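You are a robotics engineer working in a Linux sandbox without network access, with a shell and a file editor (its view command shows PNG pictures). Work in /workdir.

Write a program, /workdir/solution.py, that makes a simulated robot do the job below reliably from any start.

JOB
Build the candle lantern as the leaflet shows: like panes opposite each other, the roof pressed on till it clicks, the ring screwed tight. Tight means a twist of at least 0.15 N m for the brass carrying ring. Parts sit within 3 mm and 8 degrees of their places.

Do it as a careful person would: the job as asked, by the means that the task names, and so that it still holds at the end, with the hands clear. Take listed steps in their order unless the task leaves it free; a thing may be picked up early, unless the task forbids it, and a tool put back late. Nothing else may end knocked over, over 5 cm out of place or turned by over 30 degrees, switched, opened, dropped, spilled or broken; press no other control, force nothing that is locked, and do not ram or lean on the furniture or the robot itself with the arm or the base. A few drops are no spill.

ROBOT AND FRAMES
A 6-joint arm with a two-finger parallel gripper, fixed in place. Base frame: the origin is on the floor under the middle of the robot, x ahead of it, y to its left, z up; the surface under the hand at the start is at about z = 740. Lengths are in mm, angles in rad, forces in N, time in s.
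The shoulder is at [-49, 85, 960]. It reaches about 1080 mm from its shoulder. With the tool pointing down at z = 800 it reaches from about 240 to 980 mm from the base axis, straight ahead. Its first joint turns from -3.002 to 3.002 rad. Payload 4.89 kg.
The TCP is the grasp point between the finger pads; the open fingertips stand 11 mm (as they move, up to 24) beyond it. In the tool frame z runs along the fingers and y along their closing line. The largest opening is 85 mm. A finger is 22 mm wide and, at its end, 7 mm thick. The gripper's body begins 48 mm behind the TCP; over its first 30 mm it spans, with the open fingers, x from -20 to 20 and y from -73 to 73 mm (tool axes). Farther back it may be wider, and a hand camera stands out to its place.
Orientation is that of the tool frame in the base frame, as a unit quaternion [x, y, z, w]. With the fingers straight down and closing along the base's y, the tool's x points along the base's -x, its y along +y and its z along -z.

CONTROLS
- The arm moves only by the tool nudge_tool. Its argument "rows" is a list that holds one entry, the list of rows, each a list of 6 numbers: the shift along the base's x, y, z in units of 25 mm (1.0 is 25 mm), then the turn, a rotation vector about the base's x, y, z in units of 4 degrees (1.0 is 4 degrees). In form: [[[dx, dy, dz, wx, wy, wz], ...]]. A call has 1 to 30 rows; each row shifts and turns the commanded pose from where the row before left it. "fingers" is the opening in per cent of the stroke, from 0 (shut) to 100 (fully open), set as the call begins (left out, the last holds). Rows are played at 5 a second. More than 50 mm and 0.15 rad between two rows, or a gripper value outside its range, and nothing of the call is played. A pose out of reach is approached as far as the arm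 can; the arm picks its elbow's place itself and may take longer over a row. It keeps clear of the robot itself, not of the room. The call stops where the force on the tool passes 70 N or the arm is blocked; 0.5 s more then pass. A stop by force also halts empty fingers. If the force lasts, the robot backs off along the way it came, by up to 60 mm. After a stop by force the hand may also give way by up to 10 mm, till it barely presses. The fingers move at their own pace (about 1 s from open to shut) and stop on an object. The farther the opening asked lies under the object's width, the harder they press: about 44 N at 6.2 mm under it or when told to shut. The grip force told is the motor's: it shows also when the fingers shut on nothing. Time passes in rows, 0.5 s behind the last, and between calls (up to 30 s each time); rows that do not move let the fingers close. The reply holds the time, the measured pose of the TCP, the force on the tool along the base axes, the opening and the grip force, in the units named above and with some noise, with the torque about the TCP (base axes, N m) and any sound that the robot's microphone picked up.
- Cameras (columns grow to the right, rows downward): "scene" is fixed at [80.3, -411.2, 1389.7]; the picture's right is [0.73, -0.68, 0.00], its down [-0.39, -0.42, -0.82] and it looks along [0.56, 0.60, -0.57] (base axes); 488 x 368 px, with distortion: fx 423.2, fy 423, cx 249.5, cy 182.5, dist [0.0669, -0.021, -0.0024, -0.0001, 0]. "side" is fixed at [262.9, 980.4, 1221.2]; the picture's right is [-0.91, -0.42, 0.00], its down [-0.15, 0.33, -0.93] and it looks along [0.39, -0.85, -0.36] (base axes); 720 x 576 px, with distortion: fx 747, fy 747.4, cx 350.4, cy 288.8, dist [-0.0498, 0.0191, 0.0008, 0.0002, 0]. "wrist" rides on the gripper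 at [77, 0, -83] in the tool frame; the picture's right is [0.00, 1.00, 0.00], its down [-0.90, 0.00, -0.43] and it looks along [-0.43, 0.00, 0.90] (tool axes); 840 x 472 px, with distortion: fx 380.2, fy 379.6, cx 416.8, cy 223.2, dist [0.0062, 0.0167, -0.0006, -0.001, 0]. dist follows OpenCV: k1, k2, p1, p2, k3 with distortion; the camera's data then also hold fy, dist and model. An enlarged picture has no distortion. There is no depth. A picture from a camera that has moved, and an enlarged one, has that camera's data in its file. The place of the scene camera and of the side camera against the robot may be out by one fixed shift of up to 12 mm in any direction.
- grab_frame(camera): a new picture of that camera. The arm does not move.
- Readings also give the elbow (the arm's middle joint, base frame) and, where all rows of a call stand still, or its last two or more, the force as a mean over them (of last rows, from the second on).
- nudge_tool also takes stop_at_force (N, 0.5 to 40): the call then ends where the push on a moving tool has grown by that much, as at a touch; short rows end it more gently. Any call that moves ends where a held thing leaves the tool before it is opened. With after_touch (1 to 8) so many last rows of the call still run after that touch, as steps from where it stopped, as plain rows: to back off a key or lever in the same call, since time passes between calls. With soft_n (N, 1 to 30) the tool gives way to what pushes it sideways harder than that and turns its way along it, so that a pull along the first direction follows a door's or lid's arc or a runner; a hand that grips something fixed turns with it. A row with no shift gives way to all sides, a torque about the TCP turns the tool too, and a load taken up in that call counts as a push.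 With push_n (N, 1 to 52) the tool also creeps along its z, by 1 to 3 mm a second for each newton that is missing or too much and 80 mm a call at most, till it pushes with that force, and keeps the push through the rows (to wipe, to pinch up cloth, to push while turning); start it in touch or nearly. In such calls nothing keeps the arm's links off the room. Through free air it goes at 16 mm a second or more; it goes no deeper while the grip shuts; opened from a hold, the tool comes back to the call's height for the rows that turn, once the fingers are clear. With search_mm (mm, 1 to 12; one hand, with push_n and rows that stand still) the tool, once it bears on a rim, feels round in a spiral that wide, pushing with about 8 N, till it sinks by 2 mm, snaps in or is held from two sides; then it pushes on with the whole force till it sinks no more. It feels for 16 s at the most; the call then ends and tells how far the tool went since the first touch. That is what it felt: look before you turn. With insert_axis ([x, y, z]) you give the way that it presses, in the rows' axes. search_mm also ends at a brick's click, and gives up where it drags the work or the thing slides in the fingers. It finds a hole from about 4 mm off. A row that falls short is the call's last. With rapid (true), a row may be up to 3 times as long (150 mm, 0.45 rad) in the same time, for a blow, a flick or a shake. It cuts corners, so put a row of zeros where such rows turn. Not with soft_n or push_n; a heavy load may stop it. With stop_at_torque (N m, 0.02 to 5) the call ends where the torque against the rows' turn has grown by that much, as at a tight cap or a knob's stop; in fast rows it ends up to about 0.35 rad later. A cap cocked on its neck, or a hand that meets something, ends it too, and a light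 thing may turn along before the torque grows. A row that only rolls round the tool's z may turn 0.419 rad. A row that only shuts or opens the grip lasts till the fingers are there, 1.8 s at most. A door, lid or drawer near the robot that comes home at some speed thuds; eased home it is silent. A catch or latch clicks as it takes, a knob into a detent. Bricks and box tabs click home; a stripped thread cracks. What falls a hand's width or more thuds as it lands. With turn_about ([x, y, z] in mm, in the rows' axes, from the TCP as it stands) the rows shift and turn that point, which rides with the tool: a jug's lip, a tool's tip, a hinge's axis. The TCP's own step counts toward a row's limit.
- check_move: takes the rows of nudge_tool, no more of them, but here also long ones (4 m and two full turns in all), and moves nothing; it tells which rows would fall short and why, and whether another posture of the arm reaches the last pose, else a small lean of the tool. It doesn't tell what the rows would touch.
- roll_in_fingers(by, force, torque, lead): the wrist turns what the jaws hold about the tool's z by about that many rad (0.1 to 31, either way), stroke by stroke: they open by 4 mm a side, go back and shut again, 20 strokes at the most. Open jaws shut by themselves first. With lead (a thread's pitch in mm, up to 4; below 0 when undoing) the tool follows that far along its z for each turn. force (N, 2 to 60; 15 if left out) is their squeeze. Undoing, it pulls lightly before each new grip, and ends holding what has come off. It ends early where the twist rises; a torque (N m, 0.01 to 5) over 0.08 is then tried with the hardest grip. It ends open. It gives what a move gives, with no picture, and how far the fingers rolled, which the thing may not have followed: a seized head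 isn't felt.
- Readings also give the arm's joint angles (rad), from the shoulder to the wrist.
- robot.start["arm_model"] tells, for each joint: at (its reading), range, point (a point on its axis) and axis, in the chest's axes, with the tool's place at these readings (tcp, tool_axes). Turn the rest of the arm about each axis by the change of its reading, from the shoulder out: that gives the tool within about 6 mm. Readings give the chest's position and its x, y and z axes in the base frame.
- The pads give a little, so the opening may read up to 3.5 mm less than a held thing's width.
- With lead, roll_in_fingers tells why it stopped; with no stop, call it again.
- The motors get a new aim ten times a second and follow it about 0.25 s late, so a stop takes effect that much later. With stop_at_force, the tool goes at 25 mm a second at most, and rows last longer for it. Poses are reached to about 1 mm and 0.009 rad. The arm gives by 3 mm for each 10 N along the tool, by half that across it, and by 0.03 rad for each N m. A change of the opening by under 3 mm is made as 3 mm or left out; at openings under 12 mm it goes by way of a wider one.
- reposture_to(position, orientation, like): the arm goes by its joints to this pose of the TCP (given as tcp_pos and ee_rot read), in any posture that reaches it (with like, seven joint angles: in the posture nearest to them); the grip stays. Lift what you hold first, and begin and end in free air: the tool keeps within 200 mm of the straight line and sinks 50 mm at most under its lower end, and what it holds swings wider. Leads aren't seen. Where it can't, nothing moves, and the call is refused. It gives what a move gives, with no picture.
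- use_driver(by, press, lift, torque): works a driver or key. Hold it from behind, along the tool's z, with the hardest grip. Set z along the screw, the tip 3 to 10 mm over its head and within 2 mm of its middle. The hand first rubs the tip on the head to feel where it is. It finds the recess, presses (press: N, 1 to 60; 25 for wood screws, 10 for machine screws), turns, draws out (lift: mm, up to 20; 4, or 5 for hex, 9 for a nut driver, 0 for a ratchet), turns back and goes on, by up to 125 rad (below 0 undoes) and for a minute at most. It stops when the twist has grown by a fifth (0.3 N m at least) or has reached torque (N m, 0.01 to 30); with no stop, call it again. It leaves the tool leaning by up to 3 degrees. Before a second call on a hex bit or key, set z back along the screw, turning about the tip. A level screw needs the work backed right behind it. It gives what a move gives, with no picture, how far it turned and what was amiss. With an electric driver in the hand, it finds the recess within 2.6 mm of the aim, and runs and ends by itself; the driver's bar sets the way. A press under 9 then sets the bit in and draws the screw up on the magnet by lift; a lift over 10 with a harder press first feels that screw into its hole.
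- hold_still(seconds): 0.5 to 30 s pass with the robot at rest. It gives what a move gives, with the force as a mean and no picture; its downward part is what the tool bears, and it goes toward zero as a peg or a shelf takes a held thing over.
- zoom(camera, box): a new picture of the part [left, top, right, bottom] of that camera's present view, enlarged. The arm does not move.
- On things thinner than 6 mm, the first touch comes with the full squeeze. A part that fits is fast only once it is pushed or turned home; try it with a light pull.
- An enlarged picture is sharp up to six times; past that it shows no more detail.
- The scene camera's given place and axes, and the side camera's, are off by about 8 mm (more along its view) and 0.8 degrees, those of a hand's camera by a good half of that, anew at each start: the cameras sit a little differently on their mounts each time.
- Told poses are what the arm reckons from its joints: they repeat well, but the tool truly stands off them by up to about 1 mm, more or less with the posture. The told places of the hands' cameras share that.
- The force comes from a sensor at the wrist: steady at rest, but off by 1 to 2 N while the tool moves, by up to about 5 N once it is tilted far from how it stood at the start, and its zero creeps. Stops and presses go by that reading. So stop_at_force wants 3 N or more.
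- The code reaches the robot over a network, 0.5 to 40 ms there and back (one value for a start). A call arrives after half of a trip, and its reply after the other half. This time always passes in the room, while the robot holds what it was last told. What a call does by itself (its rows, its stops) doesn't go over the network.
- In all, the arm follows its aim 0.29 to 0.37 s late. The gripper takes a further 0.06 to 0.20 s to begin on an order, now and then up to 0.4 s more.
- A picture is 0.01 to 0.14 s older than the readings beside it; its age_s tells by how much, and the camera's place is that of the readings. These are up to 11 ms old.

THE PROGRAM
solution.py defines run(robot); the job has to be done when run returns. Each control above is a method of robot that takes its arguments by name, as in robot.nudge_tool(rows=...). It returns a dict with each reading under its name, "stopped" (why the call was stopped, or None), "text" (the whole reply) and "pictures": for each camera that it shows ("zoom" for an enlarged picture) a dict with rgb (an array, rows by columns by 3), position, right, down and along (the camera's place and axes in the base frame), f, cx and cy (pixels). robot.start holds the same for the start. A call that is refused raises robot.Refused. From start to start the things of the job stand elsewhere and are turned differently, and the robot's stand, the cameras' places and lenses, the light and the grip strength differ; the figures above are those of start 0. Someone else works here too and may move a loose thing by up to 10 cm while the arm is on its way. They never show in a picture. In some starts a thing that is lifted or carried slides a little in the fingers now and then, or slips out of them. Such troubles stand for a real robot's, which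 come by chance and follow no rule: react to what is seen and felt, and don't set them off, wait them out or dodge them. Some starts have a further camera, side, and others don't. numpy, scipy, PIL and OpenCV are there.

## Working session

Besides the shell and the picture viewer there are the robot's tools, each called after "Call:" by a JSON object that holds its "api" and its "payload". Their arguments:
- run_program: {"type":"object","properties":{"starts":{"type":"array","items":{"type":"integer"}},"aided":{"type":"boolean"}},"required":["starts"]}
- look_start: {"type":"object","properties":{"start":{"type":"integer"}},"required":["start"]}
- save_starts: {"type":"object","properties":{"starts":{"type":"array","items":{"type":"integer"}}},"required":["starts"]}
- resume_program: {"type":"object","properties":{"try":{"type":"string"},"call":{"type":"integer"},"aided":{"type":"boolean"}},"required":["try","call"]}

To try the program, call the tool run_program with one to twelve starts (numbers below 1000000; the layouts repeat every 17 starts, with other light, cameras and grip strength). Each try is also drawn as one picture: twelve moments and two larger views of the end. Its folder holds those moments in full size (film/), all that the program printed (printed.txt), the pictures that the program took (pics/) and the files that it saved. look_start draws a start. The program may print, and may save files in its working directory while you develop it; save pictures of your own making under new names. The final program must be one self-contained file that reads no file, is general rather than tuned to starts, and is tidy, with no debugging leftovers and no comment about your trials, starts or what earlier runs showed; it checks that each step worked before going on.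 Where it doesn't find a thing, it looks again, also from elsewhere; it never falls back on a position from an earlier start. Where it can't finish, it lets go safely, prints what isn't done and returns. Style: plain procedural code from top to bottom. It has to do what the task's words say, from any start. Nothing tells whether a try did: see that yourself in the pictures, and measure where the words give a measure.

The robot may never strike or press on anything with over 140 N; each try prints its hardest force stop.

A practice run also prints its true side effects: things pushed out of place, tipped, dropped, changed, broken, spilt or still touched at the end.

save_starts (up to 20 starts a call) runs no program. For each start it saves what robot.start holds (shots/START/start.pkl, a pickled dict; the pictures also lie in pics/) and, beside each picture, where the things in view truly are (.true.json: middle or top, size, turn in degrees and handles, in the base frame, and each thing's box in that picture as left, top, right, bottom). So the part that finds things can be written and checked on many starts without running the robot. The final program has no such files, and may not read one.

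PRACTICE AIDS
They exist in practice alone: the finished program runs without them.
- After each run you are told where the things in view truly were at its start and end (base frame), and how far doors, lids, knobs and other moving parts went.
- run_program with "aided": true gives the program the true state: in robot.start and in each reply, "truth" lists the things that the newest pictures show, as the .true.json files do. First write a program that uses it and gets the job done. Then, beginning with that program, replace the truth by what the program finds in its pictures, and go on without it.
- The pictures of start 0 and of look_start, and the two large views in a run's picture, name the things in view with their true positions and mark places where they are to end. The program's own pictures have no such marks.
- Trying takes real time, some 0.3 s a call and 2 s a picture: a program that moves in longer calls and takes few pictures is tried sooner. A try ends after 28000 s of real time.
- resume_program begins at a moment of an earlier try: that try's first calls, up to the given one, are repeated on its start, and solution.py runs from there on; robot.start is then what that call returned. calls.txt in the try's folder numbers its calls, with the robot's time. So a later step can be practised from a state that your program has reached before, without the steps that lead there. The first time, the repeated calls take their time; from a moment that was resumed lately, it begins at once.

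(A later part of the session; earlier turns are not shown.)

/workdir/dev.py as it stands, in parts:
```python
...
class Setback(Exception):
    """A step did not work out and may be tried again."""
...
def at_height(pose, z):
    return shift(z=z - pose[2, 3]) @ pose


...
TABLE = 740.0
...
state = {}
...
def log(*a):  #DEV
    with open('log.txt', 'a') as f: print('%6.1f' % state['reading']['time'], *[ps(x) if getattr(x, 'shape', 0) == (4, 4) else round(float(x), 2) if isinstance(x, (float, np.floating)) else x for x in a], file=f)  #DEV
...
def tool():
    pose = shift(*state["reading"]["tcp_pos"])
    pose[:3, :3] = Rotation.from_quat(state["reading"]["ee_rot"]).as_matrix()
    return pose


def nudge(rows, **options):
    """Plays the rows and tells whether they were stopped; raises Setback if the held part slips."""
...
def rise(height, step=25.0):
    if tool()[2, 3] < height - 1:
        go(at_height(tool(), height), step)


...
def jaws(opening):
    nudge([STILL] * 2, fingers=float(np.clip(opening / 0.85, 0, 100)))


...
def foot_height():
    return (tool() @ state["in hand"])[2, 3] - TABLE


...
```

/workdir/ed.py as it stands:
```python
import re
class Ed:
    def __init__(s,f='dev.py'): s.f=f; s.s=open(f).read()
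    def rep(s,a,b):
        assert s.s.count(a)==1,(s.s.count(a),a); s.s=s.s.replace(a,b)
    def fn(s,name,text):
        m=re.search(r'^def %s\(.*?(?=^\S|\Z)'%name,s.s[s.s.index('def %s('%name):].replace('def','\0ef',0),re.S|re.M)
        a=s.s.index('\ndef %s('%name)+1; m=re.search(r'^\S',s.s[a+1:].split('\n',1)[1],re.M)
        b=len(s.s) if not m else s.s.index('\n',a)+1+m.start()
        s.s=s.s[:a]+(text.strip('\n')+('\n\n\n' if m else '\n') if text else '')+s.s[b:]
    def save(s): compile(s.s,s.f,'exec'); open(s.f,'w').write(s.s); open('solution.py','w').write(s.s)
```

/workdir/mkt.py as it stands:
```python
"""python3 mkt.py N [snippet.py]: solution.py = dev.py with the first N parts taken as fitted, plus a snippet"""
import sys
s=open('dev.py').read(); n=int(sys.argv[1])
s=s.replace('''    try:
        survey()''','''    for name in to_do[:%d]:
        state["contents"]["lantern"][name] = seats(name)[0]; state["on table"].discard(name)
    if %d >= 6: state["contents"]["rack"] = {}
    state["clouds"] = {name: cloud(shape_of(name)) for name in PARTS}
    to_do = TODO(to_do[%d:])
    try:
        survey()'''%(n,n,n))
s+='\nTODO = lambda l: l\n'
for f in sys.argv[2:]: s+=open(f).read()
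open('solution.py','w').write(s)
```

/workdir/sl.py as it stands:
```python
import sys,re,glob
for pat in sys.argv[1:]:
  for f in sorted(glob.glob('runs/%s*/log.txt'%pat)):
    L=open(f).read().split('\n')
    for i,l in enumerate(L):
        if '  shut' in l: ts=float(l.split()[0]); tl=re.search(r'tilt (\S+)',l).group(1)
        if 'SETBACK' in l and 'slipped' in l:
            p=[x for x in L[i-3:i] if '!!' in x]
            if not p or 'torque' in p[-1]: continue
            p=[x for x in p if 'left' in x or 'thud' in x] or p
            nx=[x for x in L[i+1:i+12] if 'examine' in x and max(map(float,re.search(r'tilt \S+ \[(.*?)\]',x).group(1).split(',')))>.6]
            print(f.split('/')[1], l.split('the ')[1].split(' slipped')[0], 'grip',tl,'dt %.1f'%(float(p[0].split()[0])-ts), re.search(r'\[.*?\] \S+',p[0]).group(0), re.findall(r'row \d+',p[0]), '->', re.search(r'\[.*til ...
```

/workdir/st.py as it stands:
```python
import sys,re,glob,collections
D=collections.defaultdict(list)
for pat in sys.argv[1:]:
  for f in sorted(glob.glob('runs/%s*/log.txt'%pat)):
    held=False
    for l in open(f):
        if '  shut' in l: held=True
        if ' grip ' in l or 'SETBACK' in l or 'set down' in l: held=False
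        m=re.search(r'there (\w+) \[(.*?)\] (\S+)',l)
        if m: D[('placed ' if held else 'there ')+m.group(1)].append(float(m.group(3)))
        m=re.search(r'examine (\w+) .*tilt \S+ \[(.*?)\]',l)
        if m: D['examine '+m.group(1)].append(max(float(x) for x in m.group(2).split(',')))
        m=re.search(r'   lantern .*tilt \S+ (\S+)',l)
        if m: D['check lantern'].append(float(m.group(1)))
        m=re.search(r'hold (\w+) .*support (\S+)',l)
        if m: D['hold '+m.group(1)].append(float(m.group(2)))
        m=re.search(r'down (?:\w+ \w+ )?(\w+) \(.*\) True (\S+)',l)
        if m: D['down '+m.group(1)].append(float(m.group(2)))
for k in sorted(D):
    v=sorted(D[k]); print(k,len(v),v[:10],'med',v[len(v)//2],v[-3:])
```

```bash
cd /workdir && cp dev.py dev_v2.py; python3 st.py 018; python3 sl.py 018; grep -h sides runs/018_*/log.txt | sed -E 's/.*sides (\w+).*(\[\(.*\)\]).*/\1 \2/' | sort | tr '\n' ';'; echo; grep -h -B1 "tight at" runs/018_*/log.txt | grep -v '^--' | paste - - | awk '{printf "%s/%s ", $4, $NF}'; echo; grep -h calibrated runs/01[68]_*/log.txt | sed -E 's/.*tilt 0.0 //; s/\[.d0.*//' | tr '\n' ';'; echo; grep -h '!!' runs/018_*/log.txt | sed -E 's/.*\] \[/[/; s/[0-9.]+/N/g' | sort | uniq -c | sort -rn | cut -c1-220
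```

```text
check lantern 181 [0.56, 0.66, 0.67, 0.69, 0.7, 0.71, 0.71, 0.73, 0.74, 0.74] med 0.93 [0.99, 0.99, 1.0]
down candle 10 [-0.23, -0.18, 0.02, 0.03, 0.12, 0.12, 0.25, 0.29, 0.47, 0.5] med 0.12 [0.29, 0.47, 0.5]
down cowl 10 [0.0, 0.03, 0.11, 0.16, 0.19, 0.19, 0.23, 0.35, 0.4, 0.54] med 0.19 [0.35, 0.4, 0.54]
down cup 10 [-0.14, -0.07, 0.16, 0.23, 0.3, 0.36, 0.37, 0.41, 0.43, 0.5] med 0.36 [0.41, 0.43, 0.5]
down pane 40 [-1.83, -1.72, -1.7, -1.32, -1.24, -1.15, -1.09, -1.04, -0.95, -0.87] med 0.3 [3.53, 4.94, 6.69]
down ring 11 [-0.42, -0.38, -0.25, -0.21, -0.14, 0.12, 0.15, 0.17, 0.23, 0.32] med 0.12 [0.23, 0.32, 3.49]
down roof 10 [0.17, 0.22, 0.27, 0.43, 0.52, 0.62, 0.71, 0.82, 0.85, 2.67] med 0.62 [0.82, 0.85, 2.67]
examine candle 10 [1.0, 1.0, 1.0, 1.0, 1.0, 1.0, 1.0, 1.0, 1.0, 1.0] med 1.0 [1.0, 1.0, 1.0]
examine cowl 10 [1.0, 1.0, 1.0, 1.0, 1.0, 1.0, 1.0, 1.0, 1.0, 1.0] med 1.0 [1.0, 1.0, 1.0]
examine cup 17 [0.92, 0.94, 0.98, 1.0, 1.0, 1.0, 1.0, 1.0, 1.0, 1.0] med 1.0 [1.0, 1.0, 1.0]
examine lantern 110 [0.47, 0.77, 0.84, 0.85, 0.85, 0.86, 0.87, 0.88, 0.89, 0.89] med 0.96 [1.0, 1.0, 1.0]
examine rack 42 [0.71, 0.74, 0.75, 0.78, 0.78, 0.79, 0.82, 0.83, 0.83, 0.83] med 0.88 [0.94, 0.94, 0.96]
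examine ring 27 [0.79, 0.8, 0.86, 0.89, 0.89, 0.9, 0.9, 0.91, 0.91, 0.93] med 0.96 [1.0, 1.0, 1.0]
examine roof 12 [0.47, 1.0, 1.0, 1.0, 1.0, 1.0, 1.0, 1.0, 1.0, 1.0] med 1.0 [1.0, 1.0, 1.0]
hold candle 10 [0.88, 0.89, 0.89, 0.93, 0.93, 0.94, 0.94, 0.95, 0.97, 0.98] med 0.94 [0.95, 0.97, 0.98]
hold cowl 10 [0.8, 0.83, 0.83, 0.85, 0.89, 0.91, 0.92, 0.94, 0.95, 0.98] med 0.91 [0.94, 0.95, 0.98]
hold cup 10 [0.8, 0.83, 0.88, 0.89, 0.89, 0.91, 0.91, 0.91, 0.93, 0.94] med 0.91 [0.91, 0.93, 0.94]
hold edge 40 [0.78, 0.79, 0.8, 0.82, 0.85, 0.89, 0.89, 0.9, 0.93, 0.93] med 0.98 [1.0, 1.0, 1.0]
hold ring 12 [0.79, 0.89, 0.89, 0.95, 0.96, 0.96, 0.97, 0.97, 0.98, 0.98] med 0.97 [0.98, 0.98, 0.98]
hold roof 10 [0.85, 0.86, 0.87, 0.87, 0.88, 0.88, 0.89, 0.93, 0.94, 0.98] med 0.88 [0.93, 0.94, 0.98]
placed candle 10 [0.76, 0.76, 0.76, 0.77, 0.77, 0.78, 0.79, 0.79, 0.81, 0.81] med 0.78 [0.79, 0.81, 0.81]
placed cowl 10 [0.86, 0.87, 0.91, 0.91, 0.92, 0.93, 0.93, 0.96, 0.99, 0.99] med 0.93 [0.96, 0.99, 0.99]
placed cup 10 [0.88, 0.89, 0.9, 0.9, 0.91, 0.92, 0.93, 0.94, 0.94, 0.94] med 0.92 [0.94, 0.94, 0.94]
placed edge 40 [0.77, 0.81, 0.85, 0.86, 0.88, 0.88, 0.89, 0.89, 0.94, 0.97] med 0.99 [1.0, 1.0, 1.0]
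placed ring 30 [0.85, 0.88, 0.88, 0.89, 0.89, 0.9, 0.9, 0.9, 0.9, 0.93] med 0.99 [1.0, 1.0, 1.0]
placed roof 10 [0.92, 0.96, 0.96, 0.99, 0.99, 0.99, 0.99, 0.99, 0.99, 1.0] med 0.99 [0.99, 0.99, 1.0]
there candle 20 [0.72, 0.81, 0.82, 0.82, 0.84, 0.84, 0.88, 0.88, 0.89, 0.89] med 0.91 [0.98, 0.98, 0.98]
there cowl 20 [0.74, 0.8, 0.81, 0.83, 0.84, 0.85, 0.86, 0.89, 0.89, 0.9] med 0.91 [0.94, 0.95, 0.97]
there cup 33 [0.0, 0.78, 0.79, 0.79, 0.82, 0.9, 0.92, 0.92, 0.92, 0.93] med 0.94 [0.96, 0.96, 0.96]
there edge 84 [0.76, 0.79, 0.82, 0.86, 0.86, 0.87, 0.89, 0.89, 0.89, 0.89] med 0.97 [0.99, 1.0, 1.0]
there ring 34 [0.96, 0.97, 0.97, 0.97, 0.97, 0.97, 0.97, 0.98, 0.98, 0.98] med 0.99 [1.0, 1.0, 1.0]
there roof 21 [0.0, 0.65, 0.76, 0.78, 0.79, 0.82, 0.84, 0.85, 0.88, 0.91] med 0.94 [0.99, 1.0, 1.0]
018_start27 second amber pane grip 179.6 dt 1.4 [621.0, 479.4, 886.5] 0.0 ['row 5'] -> [769.  306.5 740. ] yaw 43.7 tilt 0.0
018_start28 ring grip 80.7 dt 3.5 [557.8, 261.6, 919.0] 2.4 ['row 6'] -> [582.8 445.9 740. ] yaw 27.2 tilt 0.0
018_start30 cup grip 179.7 dt 1.5 [646.0, 339.5, 821.2] 0.0 ['row 5'] -> [618.8 106.  740. ] yaw -1.6 tilt 0.0
018_start30 ring grip 80.8 dt 1.7 [537.6, 338.1, 794.2] 3.2 ['row 5'] -> [619.  106.2 740. ] yaw -1.7 tilt 0.0
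018_start32 second amber pane grip 179.8 dt 1.4 [769.4, 467.9, 885.9] 0.0 ['row 5'] -> [484.  105.8 740. ] yaw 63.5 tilt 0.0
018_start33 cup grip 179.8 dt 3.1 [626.2, -8.5, 929.0] 0.0 ['row 5'] -> [696.9 264.9 740. ] yaw 27.0 tilt 0.0
018_start33 cup grip 179.3 dt 3.0 [633.4, -111.6, 907.0] 0.0 ['row 4'] -> [696.7 264.9 740. ] yaw 27.1 tilt 0.0
candle [(0, 0.9), (180, 0.7)];candle [(0, 0.93), (180, 0.73)];candle [(0, 0.94), (180, 0.69)];candle [(0, 0.95), (180, 0.59)];candle [(0, 0.97), (180, 0.71)];candle [(0, 0.97), (180, 0.71)];candle [(0, 0.98), (180, 0.73)];candle [(0, 0.99), (180, 0.71)];candle [(0, 0.99), (180, 0.74)];candle [(0, 0.99), (180, 0.76)];cowl [(0, 0.87), (180, 0.4)];cowl [(0, 0.88), (180, 0.48)];cowl [(0, 0.89), (180, 0.38)];cowl [(0, 0.91), (180, 0.39)];cowl [(0, 0.91), (180, 0.43)];cowl [(0, 0.91), (180, 0.44)];cowl [(0, 0.92), (180, 0.38)];cowl [(0, 0.92), (180, 0.42)];cowl [(0, 0.93), (180, 0.43)];cowl [(0, 0.95), (180, 0.4)];cup [(0, 0.91), (180, 0.44)];cup [(0, 0.98), (180, 0.43)];cup [(0, 0.98), (180, 0.58)];cup [(0, 0.99), (180, 0.49)];cup [(0, 0.99), (180, 0.51)];cup [(0, 0.99), (180, 0.51)];cup [(180, 0.46), (0, 0.99)];cup [(180, 0.5), (0, 0.98)];cup [(180, 0.53), (0, 0.98)];cup [(77, 0.78), (109, 0.35), (77, 0.78)];
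0.34/11 0.45/11 0.33/11 0.35/11 0.35/12 0.36/11 0.33/11 0.39/11 0.35/11 0.35/11 
0.78 [-3.9 -1.1 -6.4] [5.  0.1 2.8] ;0.68 [-0.3 -1.2  1.8] [6.4 1.1 2.1] ;0.82 [-2.3 -3.3 -5.6] [-1.   2.8  3.2] ;0.74 [-4.4  3.8  2.1] [-0.6  1.3  4.3] ;0.64 [-3.2 -1.8  4.5] [-2.4 -4.5 -1. ] ;0.83 [ 0.4  1.4 -0.4] [-1.2  2.8  5.4] ;0.76 [-0.4  1.  -6.6] [ 1.4  1.  -1.6] ;0.84 [0.1 6.  1.7] [ 0.9  2.6 -5.9] ;0.72 [-0.9 -2.3 -4. ] [ 1.2 -2.5  0.5] ;0.87 [-0.3 -1.7  4.3] [2.6 2.1 1.5] ;0.89 [-2.3 -4.5  0.1] [-2.9 -4.3  0.5] ;0.92 [0.7 1.2 3.3] [ 3.9  0.5 -2.8] ;0.89 [-5.5 -0.3  3.8] [-1.5  1.5  2.6] ;0.9 [0.6 3.1 0.9] [ 1.7 -1.5  3.7] ;0.86 [-2.6 -0.2 14.7] [-2.   1.6 -2.5] ;0.89 [-2.6  4.5 11.7] [-3.8  3.7 -0.7] ;0.91 [ 2.5 -1.4  8.6] [-0.9  3.   0.8] ;0.91 [-2.8 -2.7  4. ] [ 1.3  0.  -2.9] ;0.87 [-0.4 -1.8 -2.8] [ 4.3  2.8 -3.9] ;
     11 ['stopped in row N: the torque grew by the amount asked; the commanded pose is now the measured one']
     10 ['heard: snap']
      6 ['stopped in row N: the held thing left the tool; the commanded pose is now the measured one']
      1 ['heard: thud', 'stopped in row N: the held thing left the tool; the commanded pose is now the measured one']
```

View /workdir/runs/018_start33/film.png

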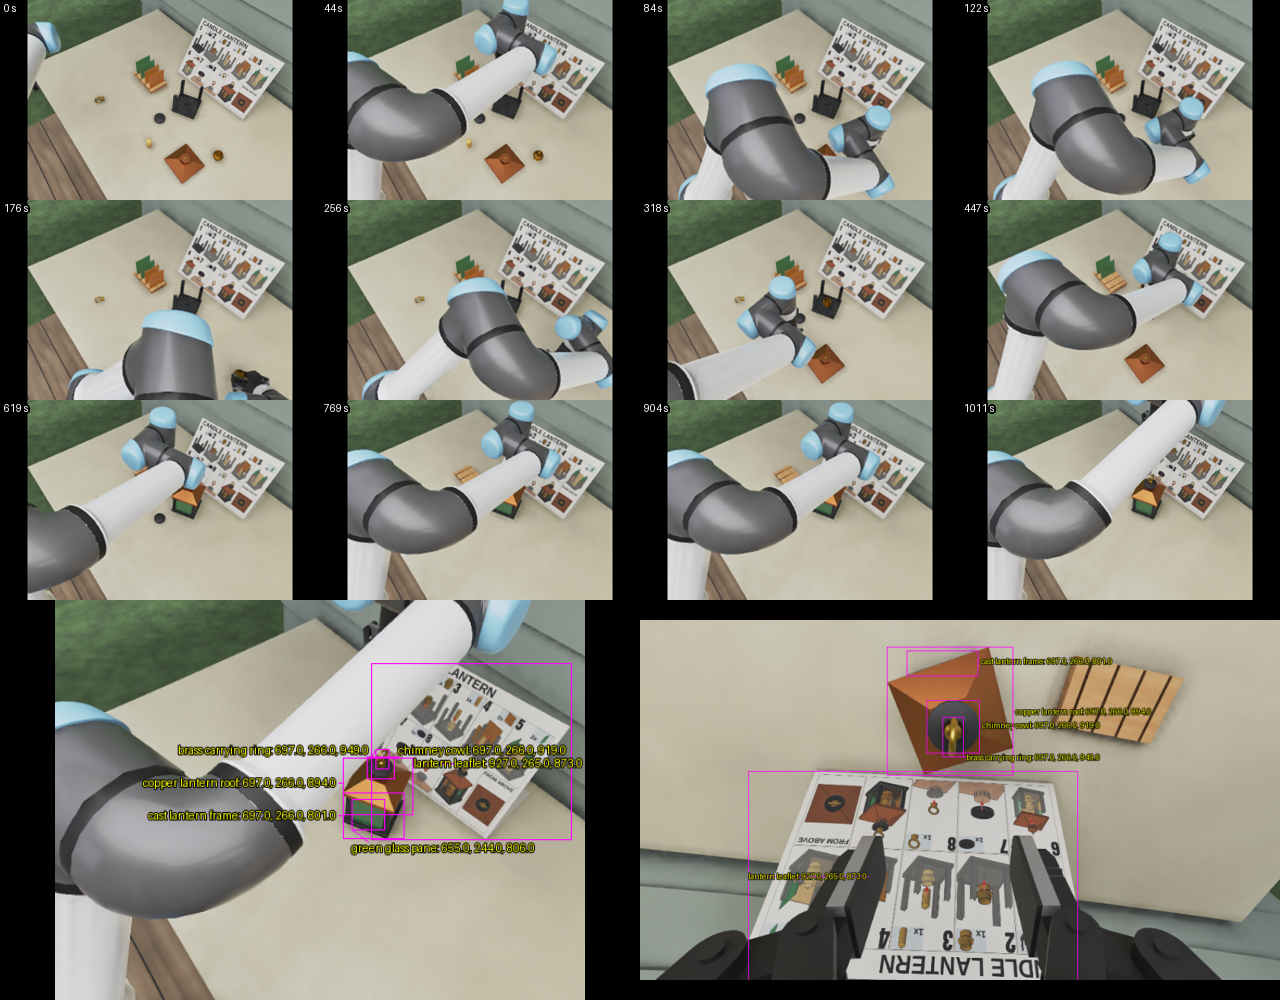

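```bash
cd /workdir && grep -B4 -A2 -E "down .*(pane|roof|ring) .*True ([2-9]\.[5-9]|[3-9])" runs/018_*/log.txt | grep -v settle | cut -c10-170 | sed 's/log.txt//' | head -50; grep -A3 -E "examine lantern.*\[0\.[0-5]+[0-9](, 0\.[0-5][0-9]?)*\]" runs/018_*/log.txt | cut -c10-170; grep -B1 -E "   lantern .* 0\.(5.|6[0-7]) d" runs/018_*/log.txt | cut -c10-170
```

```text
start28/- 396.8   shut 37.9 [ 0.1 -0.4 60. ] yaw 0.1 tilt 179.7 [0.0, -0.1, 0.6]
start28/- 402.6   hold roof [-0.8  0.4  0.3] yaw -0.0 tilt 0.7 support 0.93 d081
start28/- 404.4   lantern [-0.1 -0.  -0. ] yaw -0.0 tilt 0.0 0.95 d082
start28/: 410.4   down roof (0, 0) True 2.67 [-0.7, 0.1, 0.5]
start28/- 410.4   lantern [-0.  -0.1 -0. ] yaw 0.1 tilt 0.0 0.94 d083
start28/- 412.7   press 15 118.37 [-3.0, 2.4, 12.7]

start30/- 268.3   shut 2.8 [ -0.5   0.3 108.1] yaw -0.1 tilt 180.0 [0.3, -0.5, 0.8]
start30/- 275.4   hold edge [0.  0.  0.4] yaw 0.0 tilt 0.0 support 1.0 d061
start30/- 276.7   lantern [ 0.1  0.  -0.4] yaw 0.1 tilt 0.0 0.99 d062
start30/: 291.9   down second amber pane (0, 0) True 4.94 [0.1, -0.9, 1.5]
start30/- 291.9   lantern [ 0.1  0.1 -0.7] yaw -0.0 tilt 0.0 0.96 d063
start30/- 295.3   there edge [ 0.8 -0.3 -0. ] 1.0 d064

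start30/- 634.8   shut 37.2 [-0.1 -0.5 41.3] yaw 0.0 tilt 179.7 [-0.9, -0.6, 0.3]
start30/- 643.6   hold ring [ -0.5   3.3 -10.5] yaw 0.0 tilt 6.9 support 0.79 d121
start30/- 645.8   lantern [-0.1  0.3  0.6] yaw -0.0 tilt 0.0 0.92 d122
start30/: 654.1   down ring (0, 0) True 3.49 [0.7, -0.5, 0.8]
start30/- 654.1   hold ring [-0.   6.6  1.2] yaw 0.1 tilt 13.6 support 0.96 d123
start30/- 658.9   hold ring [-0.1  0.2 -0.1] yaw -0.1 tilt 0.1 support 0.98 d124

start31/- 291.4   shut 2.7 [  0.    0.7 109.1] yaw -0.2 tilt 179.5 [0.3, 0.6, 0.2]
start31/- 298.4   hold edge [ 0.  -0.1  2.8] yaw 0.0 tilt 0.0 support 0.98 d064
start31/- 299.9   lantern [-0.1  0.1 -0.1] yaw 0.0 tilt 0.0 0.92 d065
start31/: 316.7   down first green pane (0, 0) True 2.98 [0.4, 0.5, 0.9]
start31/- 316.7   lantern [ 0.  -0.4  0. ] yaw -0.0 tilt 0.0 0.75 d066
start31/- 320.3   there edge [ 1.  -0.3 -0. ] 0.99 d067

start32/- 299.5   shut 2.7 [ -1.5  -0.3 107.6] yaw -0.3 tilt 179.7 [-0.5, 0.3, -0.7]
start32/- 307.4   hold edge [ 0.  -0.2 -4.3] yaw -0.0 tilt 0.0 support 0.89 d070
start32/- 308.5   lantern [ 0.3 -0.1  0.1] yaw 0.0 tilt 0.0 0.98 d071
start32/: 325.7   down first green pane (0, 0) True 6.69 [1.0, 0.3, 0.4]
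start32/- 325.7   lantern [-0.3  0.   0.1] yaw 0.1 tilt 0.0 0.98 d072
start32/- 329.1   there edge [ 0.2 -0.1 -0. ] 0.97 d073

start35/- 332.2   shut 2.8 [  0.    0.5 108.4] yaw -0.2 tilt 179.9 [-0.6, 0.2, -0.3]
start35/- 340.8   hold edge [ 0.  -0.   1.1] yaw -0.0 tilt 0.0 support 0.93 d074
start35/- 342.3   lantern [ 0.2 -0.1 -0.4] yaw 0.0 tilt 0.0 0.88 d075
start35/: 359.3   down second green pane (0, 0) True 3.53 [0.5, 0.9, 0.0]
start35/- 359.3   lantern [-0.2 -0.1 -0.2] yaw -0.1 tilt 0.0 0.79 d076
start35/- 362.8   there edge [-0.4  0.   0. ] 1.0 d077
start31/log.txt:  41.0 examine lantern [600.3 277.1 735.3] yaw 71.5 tilt 2.8 [0.47] d010
start31/log.txt-  45.1 examine lantern [595.  279.3 752.7] yaw 71.5 tilt 0.3 [0.94] d012
start31/log.txt-  65.5 calibrated [602.6 279.5 740. ] yaw 71.8 tilt 0.0 0.86 [-2.6 -0.2 14.7] [-2.   1.6 -2.5] ['d013', 'd014', 'd015']
start31/log.txt-  71.0 examine cup [ 548.4 -101.3  740. ] yaw -1.4 tilt 0.0 [0.8, 1.0, 0.23, 0.25, 0.25, 0.25] d019
start27/log.txt- 405.9   down second green pane (0, 0) True 0.39 [-0.3, -0.1, 0.7]
start27/log.txt: 405.9   lantern [-0.1 -0.2 -0.2] yaw 0.0 tilt 0.0 0.56 d082

start30/log.txt- 374.5   hold edge [-0.   0.3 -0.7] yaw -0.0 tilt 0.0 support 1.0 d081
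start30/log.txt: 375.8   lantern [-0.  -0.2 -0.7] yaw -0.1 tilt 0.0 0.66 d082

start34/log.txt- 330.3   down first green pane (0, 0) True 0.49 [0.4, -0.3, 1.7]
start34/log.txt: 330.3   lantern [ 0.1 -0.1 -0. ] yaw -0.0 tilt 0.0 0.67 d070
```

```bash
cd /workdir && cat > e5.py <<'EOF'
from ed import Ed
e=Ed()
e.rep("width=37.5, hold=18,","width=37.5, hold=11,")
e.rep("width=22, hold=32,","width=22, hold=26,")
e.rep("for angle in (-5, 5)]","for angle in (-14, -5, 5, 14)]")
e.save()
EOF
python3 e5.py; cat > drop1.py <<'EOF'

TODO = lambda l: [n for n in l if not n.endswith('pane') and n != 'ring']
_insert, _count = insert, {}
def insert(name):
    _count[name] = _count.get(name, 0) + 1
    if _count[name] <= (3 if name == 'candle' else 2):
        rise(tool()[2, 3] + (60, 140, 100)[_count[name] % 3] * (1.5 if name == 'cowl' else 1))
        nudge([[0, 0, 0, 0.3 * _count[name], 0.2, 0]])
        log('DROP', name, foot_height())
        state['held'] = None; state['places'][name] = at_height(tool() @ state['in hand'], TABLE)
        jaws(state['gap'] + 10); jaws(0)
        raise Setback('dropped ' + name)
    return _insert(name)
print = lambda *a: log('PRINT', *a)
EOF
python3 mkt.py 0 drop1.py
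```

```text
(no output)
```

Call:
{"api": "run_program", "payload": {"starts": [0,3,9,12,14], "aided": true}}

```text
start 0: the program crashed; ended at 26 s after 20 calls; force stops 0; side effects: none; picture: runs/019_start0/film.png
truly, at the start (base frame, mm): cast lantern frame middle [567.0, 228.0, 801.0], turned -142.0 degrees; brass candle cup middle [800.0, -142.0, 760.0], turned 91.0 degrees; beeswax candle middle [688.0, -37.0, 768.0], turned 25.0 degrees; amber glass pane middle [789.0, 403.0, 800.0], turned 37.0 degrees; green glass pane middle [740.0, 467.0, 800.0], turned 37.0 degrees; amber glass pane middle [765.0, 435.0, 800.0], turned 37.0 degrees; green glass pane middle [716.0, 499.0, 800.0], turned 37.0 degrees; chimney cowl middle [535.0, -133.0, 747.0], turned -63.0 degrees; copper lantern roof middle [783.0, 116.0, 780.0], turned 27.0 degrees; brass carrying ring middle [798.0, 300.0, 747.0], turned -21.0 degrees
truly, at the end (base frame, mm): cast lantern frame middle [567.0, 228.0, 801.0], turned -142.0 degrees; brass candle cup middle [800.0, -142.0, 760.0], turned 91.0 degrees; beeswax candle middle [688.0, -37.0, 768.0], turned 25.0 degrees; amber glass pane middle [789.0, 403.0, 800.0], turned 37.0 degrees; green glass pane middle [740.0, 467.0, 800.0], turned 37.0 degrees; amber glass pane middle [765.0, 435.0, 800.0], turned 37.0 degrees; green glass pane middle [716.0, 499.0, 800.0], turned 37.0 degrees; chimney cowl middle [535.0, -133.0, 747.0], turned -63.0 degrees; copper lantern roof middle [783.0, 116.0, 780.0], turned 27.0 degrees; brass carrying ring middle [798.0, 300.0, 747.0], turned -21.0 degrees
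Traceback (most recent call last):
  File "solution.py", line 1120, in run
    survey()
    ~~~~~~^^
  File "solution.py", line 629, in survey
    take_note(views, 0.6)
    ~~~~~~~~~^^^^^^^^^^^^
  File "solution.py", line 599, in take_note
    log('noted', name, pose)  #DEV
    ~~~^^^^^^^^^^^^^^^^^^^^^
  File "solution.py", line 145, in log
    with open('log.txt', 'a') as f: print('%6.1f' % state['reading']['time'], *[ps(x) if getattr(x, 'shape', 0) == (4, 4) else round(float(x), 2) if isinstance(x, (float, np.floating)) else x for x in a], file=f)  #DEV
                                    ~~~~~^^^^^^^^^^^^^^^^^^^^^^^^^^^^^^^^^^^^^^^^^^^^^^^^^^^^^^^^^^^^^^^^^^^^^^^^^^^^^^^^^^^^^^^^^^^^^^^^^^^^^^^^^^^^^^^^^^^^^^^^^^^^^^^^^^^^^^^^^^^^^^^^^^^^^^^^^^^^^^^^^^^^^^^^^^^
TypeError: <lambda>() got an unexpected keyword argument 'file'

start 3: the program crashed; ended at 26 s after 20 calls; force stops 0; side effects: none; picture: runs/019_start3/film.png
truly, at the start (base frame, mm): cast lantern frame middle [706.0, 419.0, 801.0], turned -2.0 degrees; brass candle cup middle [582.0, 118.0, 760.0], turned 152.0 degrees; beeswax candle middle [654.0, 19.0, 768.0], turned -85.0 degrees; amber glass pane middle [589.0, 551.0, 800.0], turned -22.0 degrees; green glass pane middle [619.0, 625.0, 800.0], turned -22.0 degrees; amber glass pane middle [604.0, 588.0, 800.0], turned -22.0 degrees; green glass pane middle [635.0, 662.0, 800.0], turned -22.0 degrees; chimney cowl middle [563.0, 284.0, 747.0], turned -173.0 degrees; copper lantern roof middle [575.0, -87.0, 780.0], turned 110.0 degrees; brass carrying ring middle [536.0, 359.0, 747.0], turned -34.0 degrees; slotted pane rack middle [612.0, 606.0, 752.0], turned -22.0 degrees
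truly, at the end (base frame, mm): cast lantern frame middle [706.0, 419.0, 801.0], turned -2.0 degrees; brass candle cup middle [582.0, 118.0, 760.0], turned 152.0 degrees; beeswax candle middle [654.0, 19.0, 768.0], turned -85.0 degrees; amber glass pane middle [589.0, 551.0, 800.0], turned -22.0 degrees; green glass pane middle [619.0, 625.0, 800.0], turned -22.0 degrees; amber glass pane middle [604.0, 588.0, 800.0], turned -22.0 degrees; green glass pane middle [635.0, 662.0, 800.0], turned -22.0 degrees; chimney cowl middle [563.0, 284.0, 747.0], turned -173.0 degrees; copper lantern roof middle [575.0, -87.0, 780.0], turned 110.0 degrees; brass carrying ring middle [536.0, 359.0, 747.0], turned -34.0 degrees
Traceback (most recent call last):
  File "solution.py", line 1120, in run
    survey()
    ~~~~~~^^
  File "solution.py", line 629, in survey
    take_note(views, 0.6)
    ~~~~~~~~~^^^^^^^^^^^^
  File "solution.py", line 599, in take_note
    log('noted', name, pose)  #DEV
    ~~~^^^^^^^^^^^^^^^^^^^^^
  File "solution.py", line 145, in log
    with open('log.txt', 'a') as f: print('%6.1f' % state['reading']['time'], *[ps(x) if getattr(x, 'shape', 0) == (4, 4) else round(float(x), 2) if isinstance(x, (float, np.floating)) else x for x in a], file=f)  #DEV
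                                    ~~~~~^^^^^^^^^^^^^^^^^^^^^^^^^^^^^^^^^^^^^^^^^^^^^^^^^^^^^^^^^^^^^^^^^^^^^^^^^^^^^^^^^^^^^^^^^^^^^^^^^^^^^^^^^^^^^^^^^^^^^^^^^^^^^^^^^^^^^^^^^^^^^^^^^^^^^^^^^^^^^^^^^^^^^^^^^^^
TypeError: <lambda>() got an unexpected keyword argument 'file'

start 9: the program crashed; ended at 26 s after 20 calls; force stops 0; side effects: none; picture: runs/019_start9/film.png
truly, at the start (base frame, mm): cast lantern frame middle [599.0, 339.0, 801.0], turned 169.0 degrees; brass candle cup middle [531.0, 181.0, 760.0], turned 49.0 degrees; beeswax candle middle [817.0, 327.0, 768.0], turned -26.0 degrees; amber glass pane middle [629.0, 447.0, 800.0], turned -5.0 degrees; green glass pane middle [636.0, 526.0, 800.0], turned -5.0 degrees; amber glass pane middle [632.0, 487.0, 800.0], turned -5.0 degrees; green glass pane middle [639.0, 566.0, 800.0], turned -5.0 degrees; chimney cowl middle [759.0, -6.0, 747.0], turned -129.0 degrees; copper lantern roof middle [665.0, 140.0, 780.0], turned 161.0 degrees; brass carrying ring middle [771.0, 383.0, 747.0], turned -10.0 degrees
truly, at the end (base frame, mm): cast lantern frame middle [599.0, 339.0, 801.0], turned 169.0 degrees; brass candle cup middle [531.0, 181.0, 760.0], turned 49.0 degrees; beeswax candle middle [817.0, 327.0, 768.0], turned -26.0 degrees; amber glass pane middle [629.0, 447.0, 800.0], turned -5.0 degrees; green glass pane middle [636.0, 526.0, 800.0], turned -5.0 degrees; amber glass pane middle [632.0, 487.0, 800.0], turned -5.0 degrees; green glass pane middle [639.0, 566.0, 800.0], turned -5.0 degrees; chimney cowl middle [759.0, -6.0, 747.0], turned -129.0 degrees; copper lantern roof middle [665.0, 140.0, 780.0], turned 161.0 degrees; brass carrying ring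 middle [771.0, 383.0, 747.0], turned -10.0 degrees
Traceback (most recent call last):
  File "solution.py", line 1120, in run
    survey()
    ~~~~~~^^
  File "solution.py", line 629, in survey
    take_note(views, 0.6)
    ~~~~~~~~~^^^^^^^^^^^^
  File "solution.py", line 599, in take_note
    log('noted', name, pose)  #DEV
    ~~~^^^^^^^^^^^^^^^^^^^^^
  File "solution.py", line 145, in log
    with open('log.txt', 'a') as f: print('%6.1f' % state['reading']['time'], *[ps(x) if getattr(x, 'shape', 0) == (4, 4) else round(float(x), 2) if isinstance(x, (float, np.floating)) else x for x in a], file=f)  #DEV
                                    ~~~~~^^^^^^^^^^^^^^^^^^^^^^^^^^^^^^^^^^^^^^^^^^^^^^^^^^^^^^^^^^^^^^^^^^^^^^^^^^^^^^^^^^^^^^^^^^^^^^^^^^^^^^^^^^^^^^^^^^^^^^^^^^^^^^^^^^^^^^^^^^^^^^^^^^^^^^^^^^^^^^^^^^^^^^^^^^^
TypeError: <lambda>() got an unexpected keyword argument 'file'

start 12: the program crashed; ended at 26 s after 20 calls; force stops 0; side effects: none; picture: runs/019_start12/film.png
truly, at the start (base frame, mm): cast lantern frame middle [493.0, 405.0, 801.0], turned 153.0 degrees; brass candle cup middle [680.0, 191.0, 760.0], turned -56.0 degrees; beeswax candle middle [681.0, 270.0, 768.0], turned -179.0 degrees; amber glass pane middle [691.0, 385.0, 800.0], turned -5.0 degrees; green glass pane middle [699.0, 465.0, 800.0], turned -5.0 degrees; amber glass pane middle [695.0, 425.0, 800.0], turned -5.0 degrees; green glass pane middle [702.0, 505.0, 800.0], turned -5.0 degrees; chimney cowl middle [534.0, -172.0, 747.0], turned 126.0 degrees; copper lantern roof middle [617.0, 42.0, 780.0], turned -156.0 degrees; brass carrying ring middle [597.0, 179.0, 747.0], turned 121.0 degrees; slotted pane rack middle [697.0, 445.0, 752.0], turned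 -5.0 degrees
truly, at the end (base frame, mm): cast lantern frame middle [493.0, 405.0, 801.0], turned 153.0 degrees; brass candle cup middle [680.0, 191.0, 760.0], turned -56.0 degrees; beeswax candle middle [681.0, 270.0, 768.0], turned -179.0 degrees; amber glass pane middle [691.0, 385.0, 800.0], turned -5.0 degrees; green glass pane middle [699.0, 465.0, 800.0], turned -5.0 degrees; amber glass pane middle [695.0, 425.0, 800.0], turned -5.0 degrees; green glass pane middle [702.0, 505.0, 800.0], turned -5.0 degrees; chimney cowl middle [534.0, -172.0, 747.0], turned 126.0 degrees; copper lantern roof middle [617.0, 42.0, 780.0], turned -156.0 degrees; brass carrying ring middle [597.0, 179.0, 747.0], turned 121.0 degrees
Traceback (most recent call last):
  File "solution.py", line 1120, in run
    survey()
    ~~~~~~^^
  File "solution.py", line 629, in survey
    take_note(views, 0.6)
    ~~~~~~~~~^^^^^^^^^^^^
  File "solution.py", line 599, in take_note
    log('noted', name, pose)  #DEV
    ~~~^^^^^^^^^^^^^^^^^^^^^
  File "solution.py", line 145, in log
    with open('log.txt', 'a') as f: print('%6.1f' % state['reading']['time'], *[ps(x) if getattr(x, 'shape', 0) == (4, 4) else round(float(x), 2) if isinstance(x, (float, np.floating)) else x for x in a], file=f)  #DEV
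                                    ~~~~~^^^^^^^^^^^^^^^^^^^^^^^^^^^^^^^^^^^^^^^^^^^^^^^^^^^^^^^^^^^^^^^^^^^^^^^^^^^^^^^^^^^^^^^^^^^^^^^^^^^^^^^^^^^^^^^^^^^^^^^^^^^^^^^^^^^^^^^^^^^^^^^^^^^^^^^^^^^^^^^^^^^^^^^^^^^
TypeError: <lambda>() got an unexpected keyword argument 'file'

start 14: the program crashed; ended at 27 s after 20 calls; force stops 0; side effects: none; picture: runs/019_start14/film.png
truly, at the start (base frame, mm): cast lantern frame middle [602.0, 279.0, 801.0], turned 162.0 degrees; brass candle cup middle [548.0, -101.0, 760.0], turned 65.0 degrees; beeswax candle middle [537.0, -13.0, 768.0], turned -116.0 degrees; amber glass pane middle [616.0, 403.0, 800.0], turned 4.0 degrees; green glass pane middle [611.0, 483.0, 800.0], turned 4.0 degrees; amber glass pane middle [614.0, 443.0, 800.0], turned 4.0 degrees; green glass pane middle [608.0, 523.0, 800.0], turned 4.0 degrees; chimney cowl middle [660.0, -109.0, 747.0], turned 92.0 degrees; copper lantern roof middle [732.0, 31.0, 780.0], turned -164.0 degrees; brass carrying ring middle [751.0, 244.0, 747.0], turned -110.0 degrees; slotted pane rack middle [612.0, 463.0, 752.0], turned 4.0 degrees
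truly, at the end (base frame, mm): cast lantern frame middle [602.0, 279.0, 801.0], turned 162.0 degrees; brass candle cup middle [548.0, -101.0, 760.0], turned 65.0 degrees; beeswax candle middle [537.0, -13.0, 768.0], turned -116.0 degrees; amber glass pane middle [616.0, 403.0, 800.0], turned 4.0 degrees; green glass pane middle [611.0, 483.0, 800.0], turned 4.0 degrees; amber glass pane middle [614.0, 443.0, 800.0], turned 4.0 degrees; green glass pane middle [608.0, 523.0, 800.0], turned 4.0 degrees; chimney cowl middle [660.0, -109.0, 747.0], turned 92.0 degrees; copper lantern roof middle [732.0, 31.0, 780.0], turned -164.0 degrees; brass carrying ring middle [751.0, 244.0, 747.0], turned -110.0 degrees
Traceback (most recent call last):
  File "solution.py", line 1120, in run
    survey()
    ~~~~~~^^
  File "solution.py", line 629, in survey
    take_note(views, 0.6)
    ~~~~~~~~~^^^^^^^^^^^^
  File "solution.py", line 599, in take_note
    log('noted', name, pose)  #DEV
    ~~~^^^^^^^^^^^^^^^^^^^^^
  File "solution.py", line 145, in log
    with open('log.txt', 'a') as f: print('%6.1f' % state['reading']['time'], *[ps(x) if getattr(x, 'shape', 0) == (4, 4) else round(float(x), 2) if isinstance(x, (float, np.floating)) else x for x in a], file=f)  #DEV
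                                    ~~~~~^^^^^^^^^^^^^^^^^^^^^^^^^^^^^^^^^^^^^^^^^^^^^^^^^^^^^^^^^^^^^^^^^^^^^^^^^^^^^^^^^^^^^^^^^^^^^^^^^^^^^^^^^^^^^^^^^^^^^^^^^^^^^^^^^^^^^^^^^^^^^^^^^^^^^^^^^^^^^^^^^^^^^^^^^^^
TypeError: <lambda>() got an unexpected keyword argument 'file'
```

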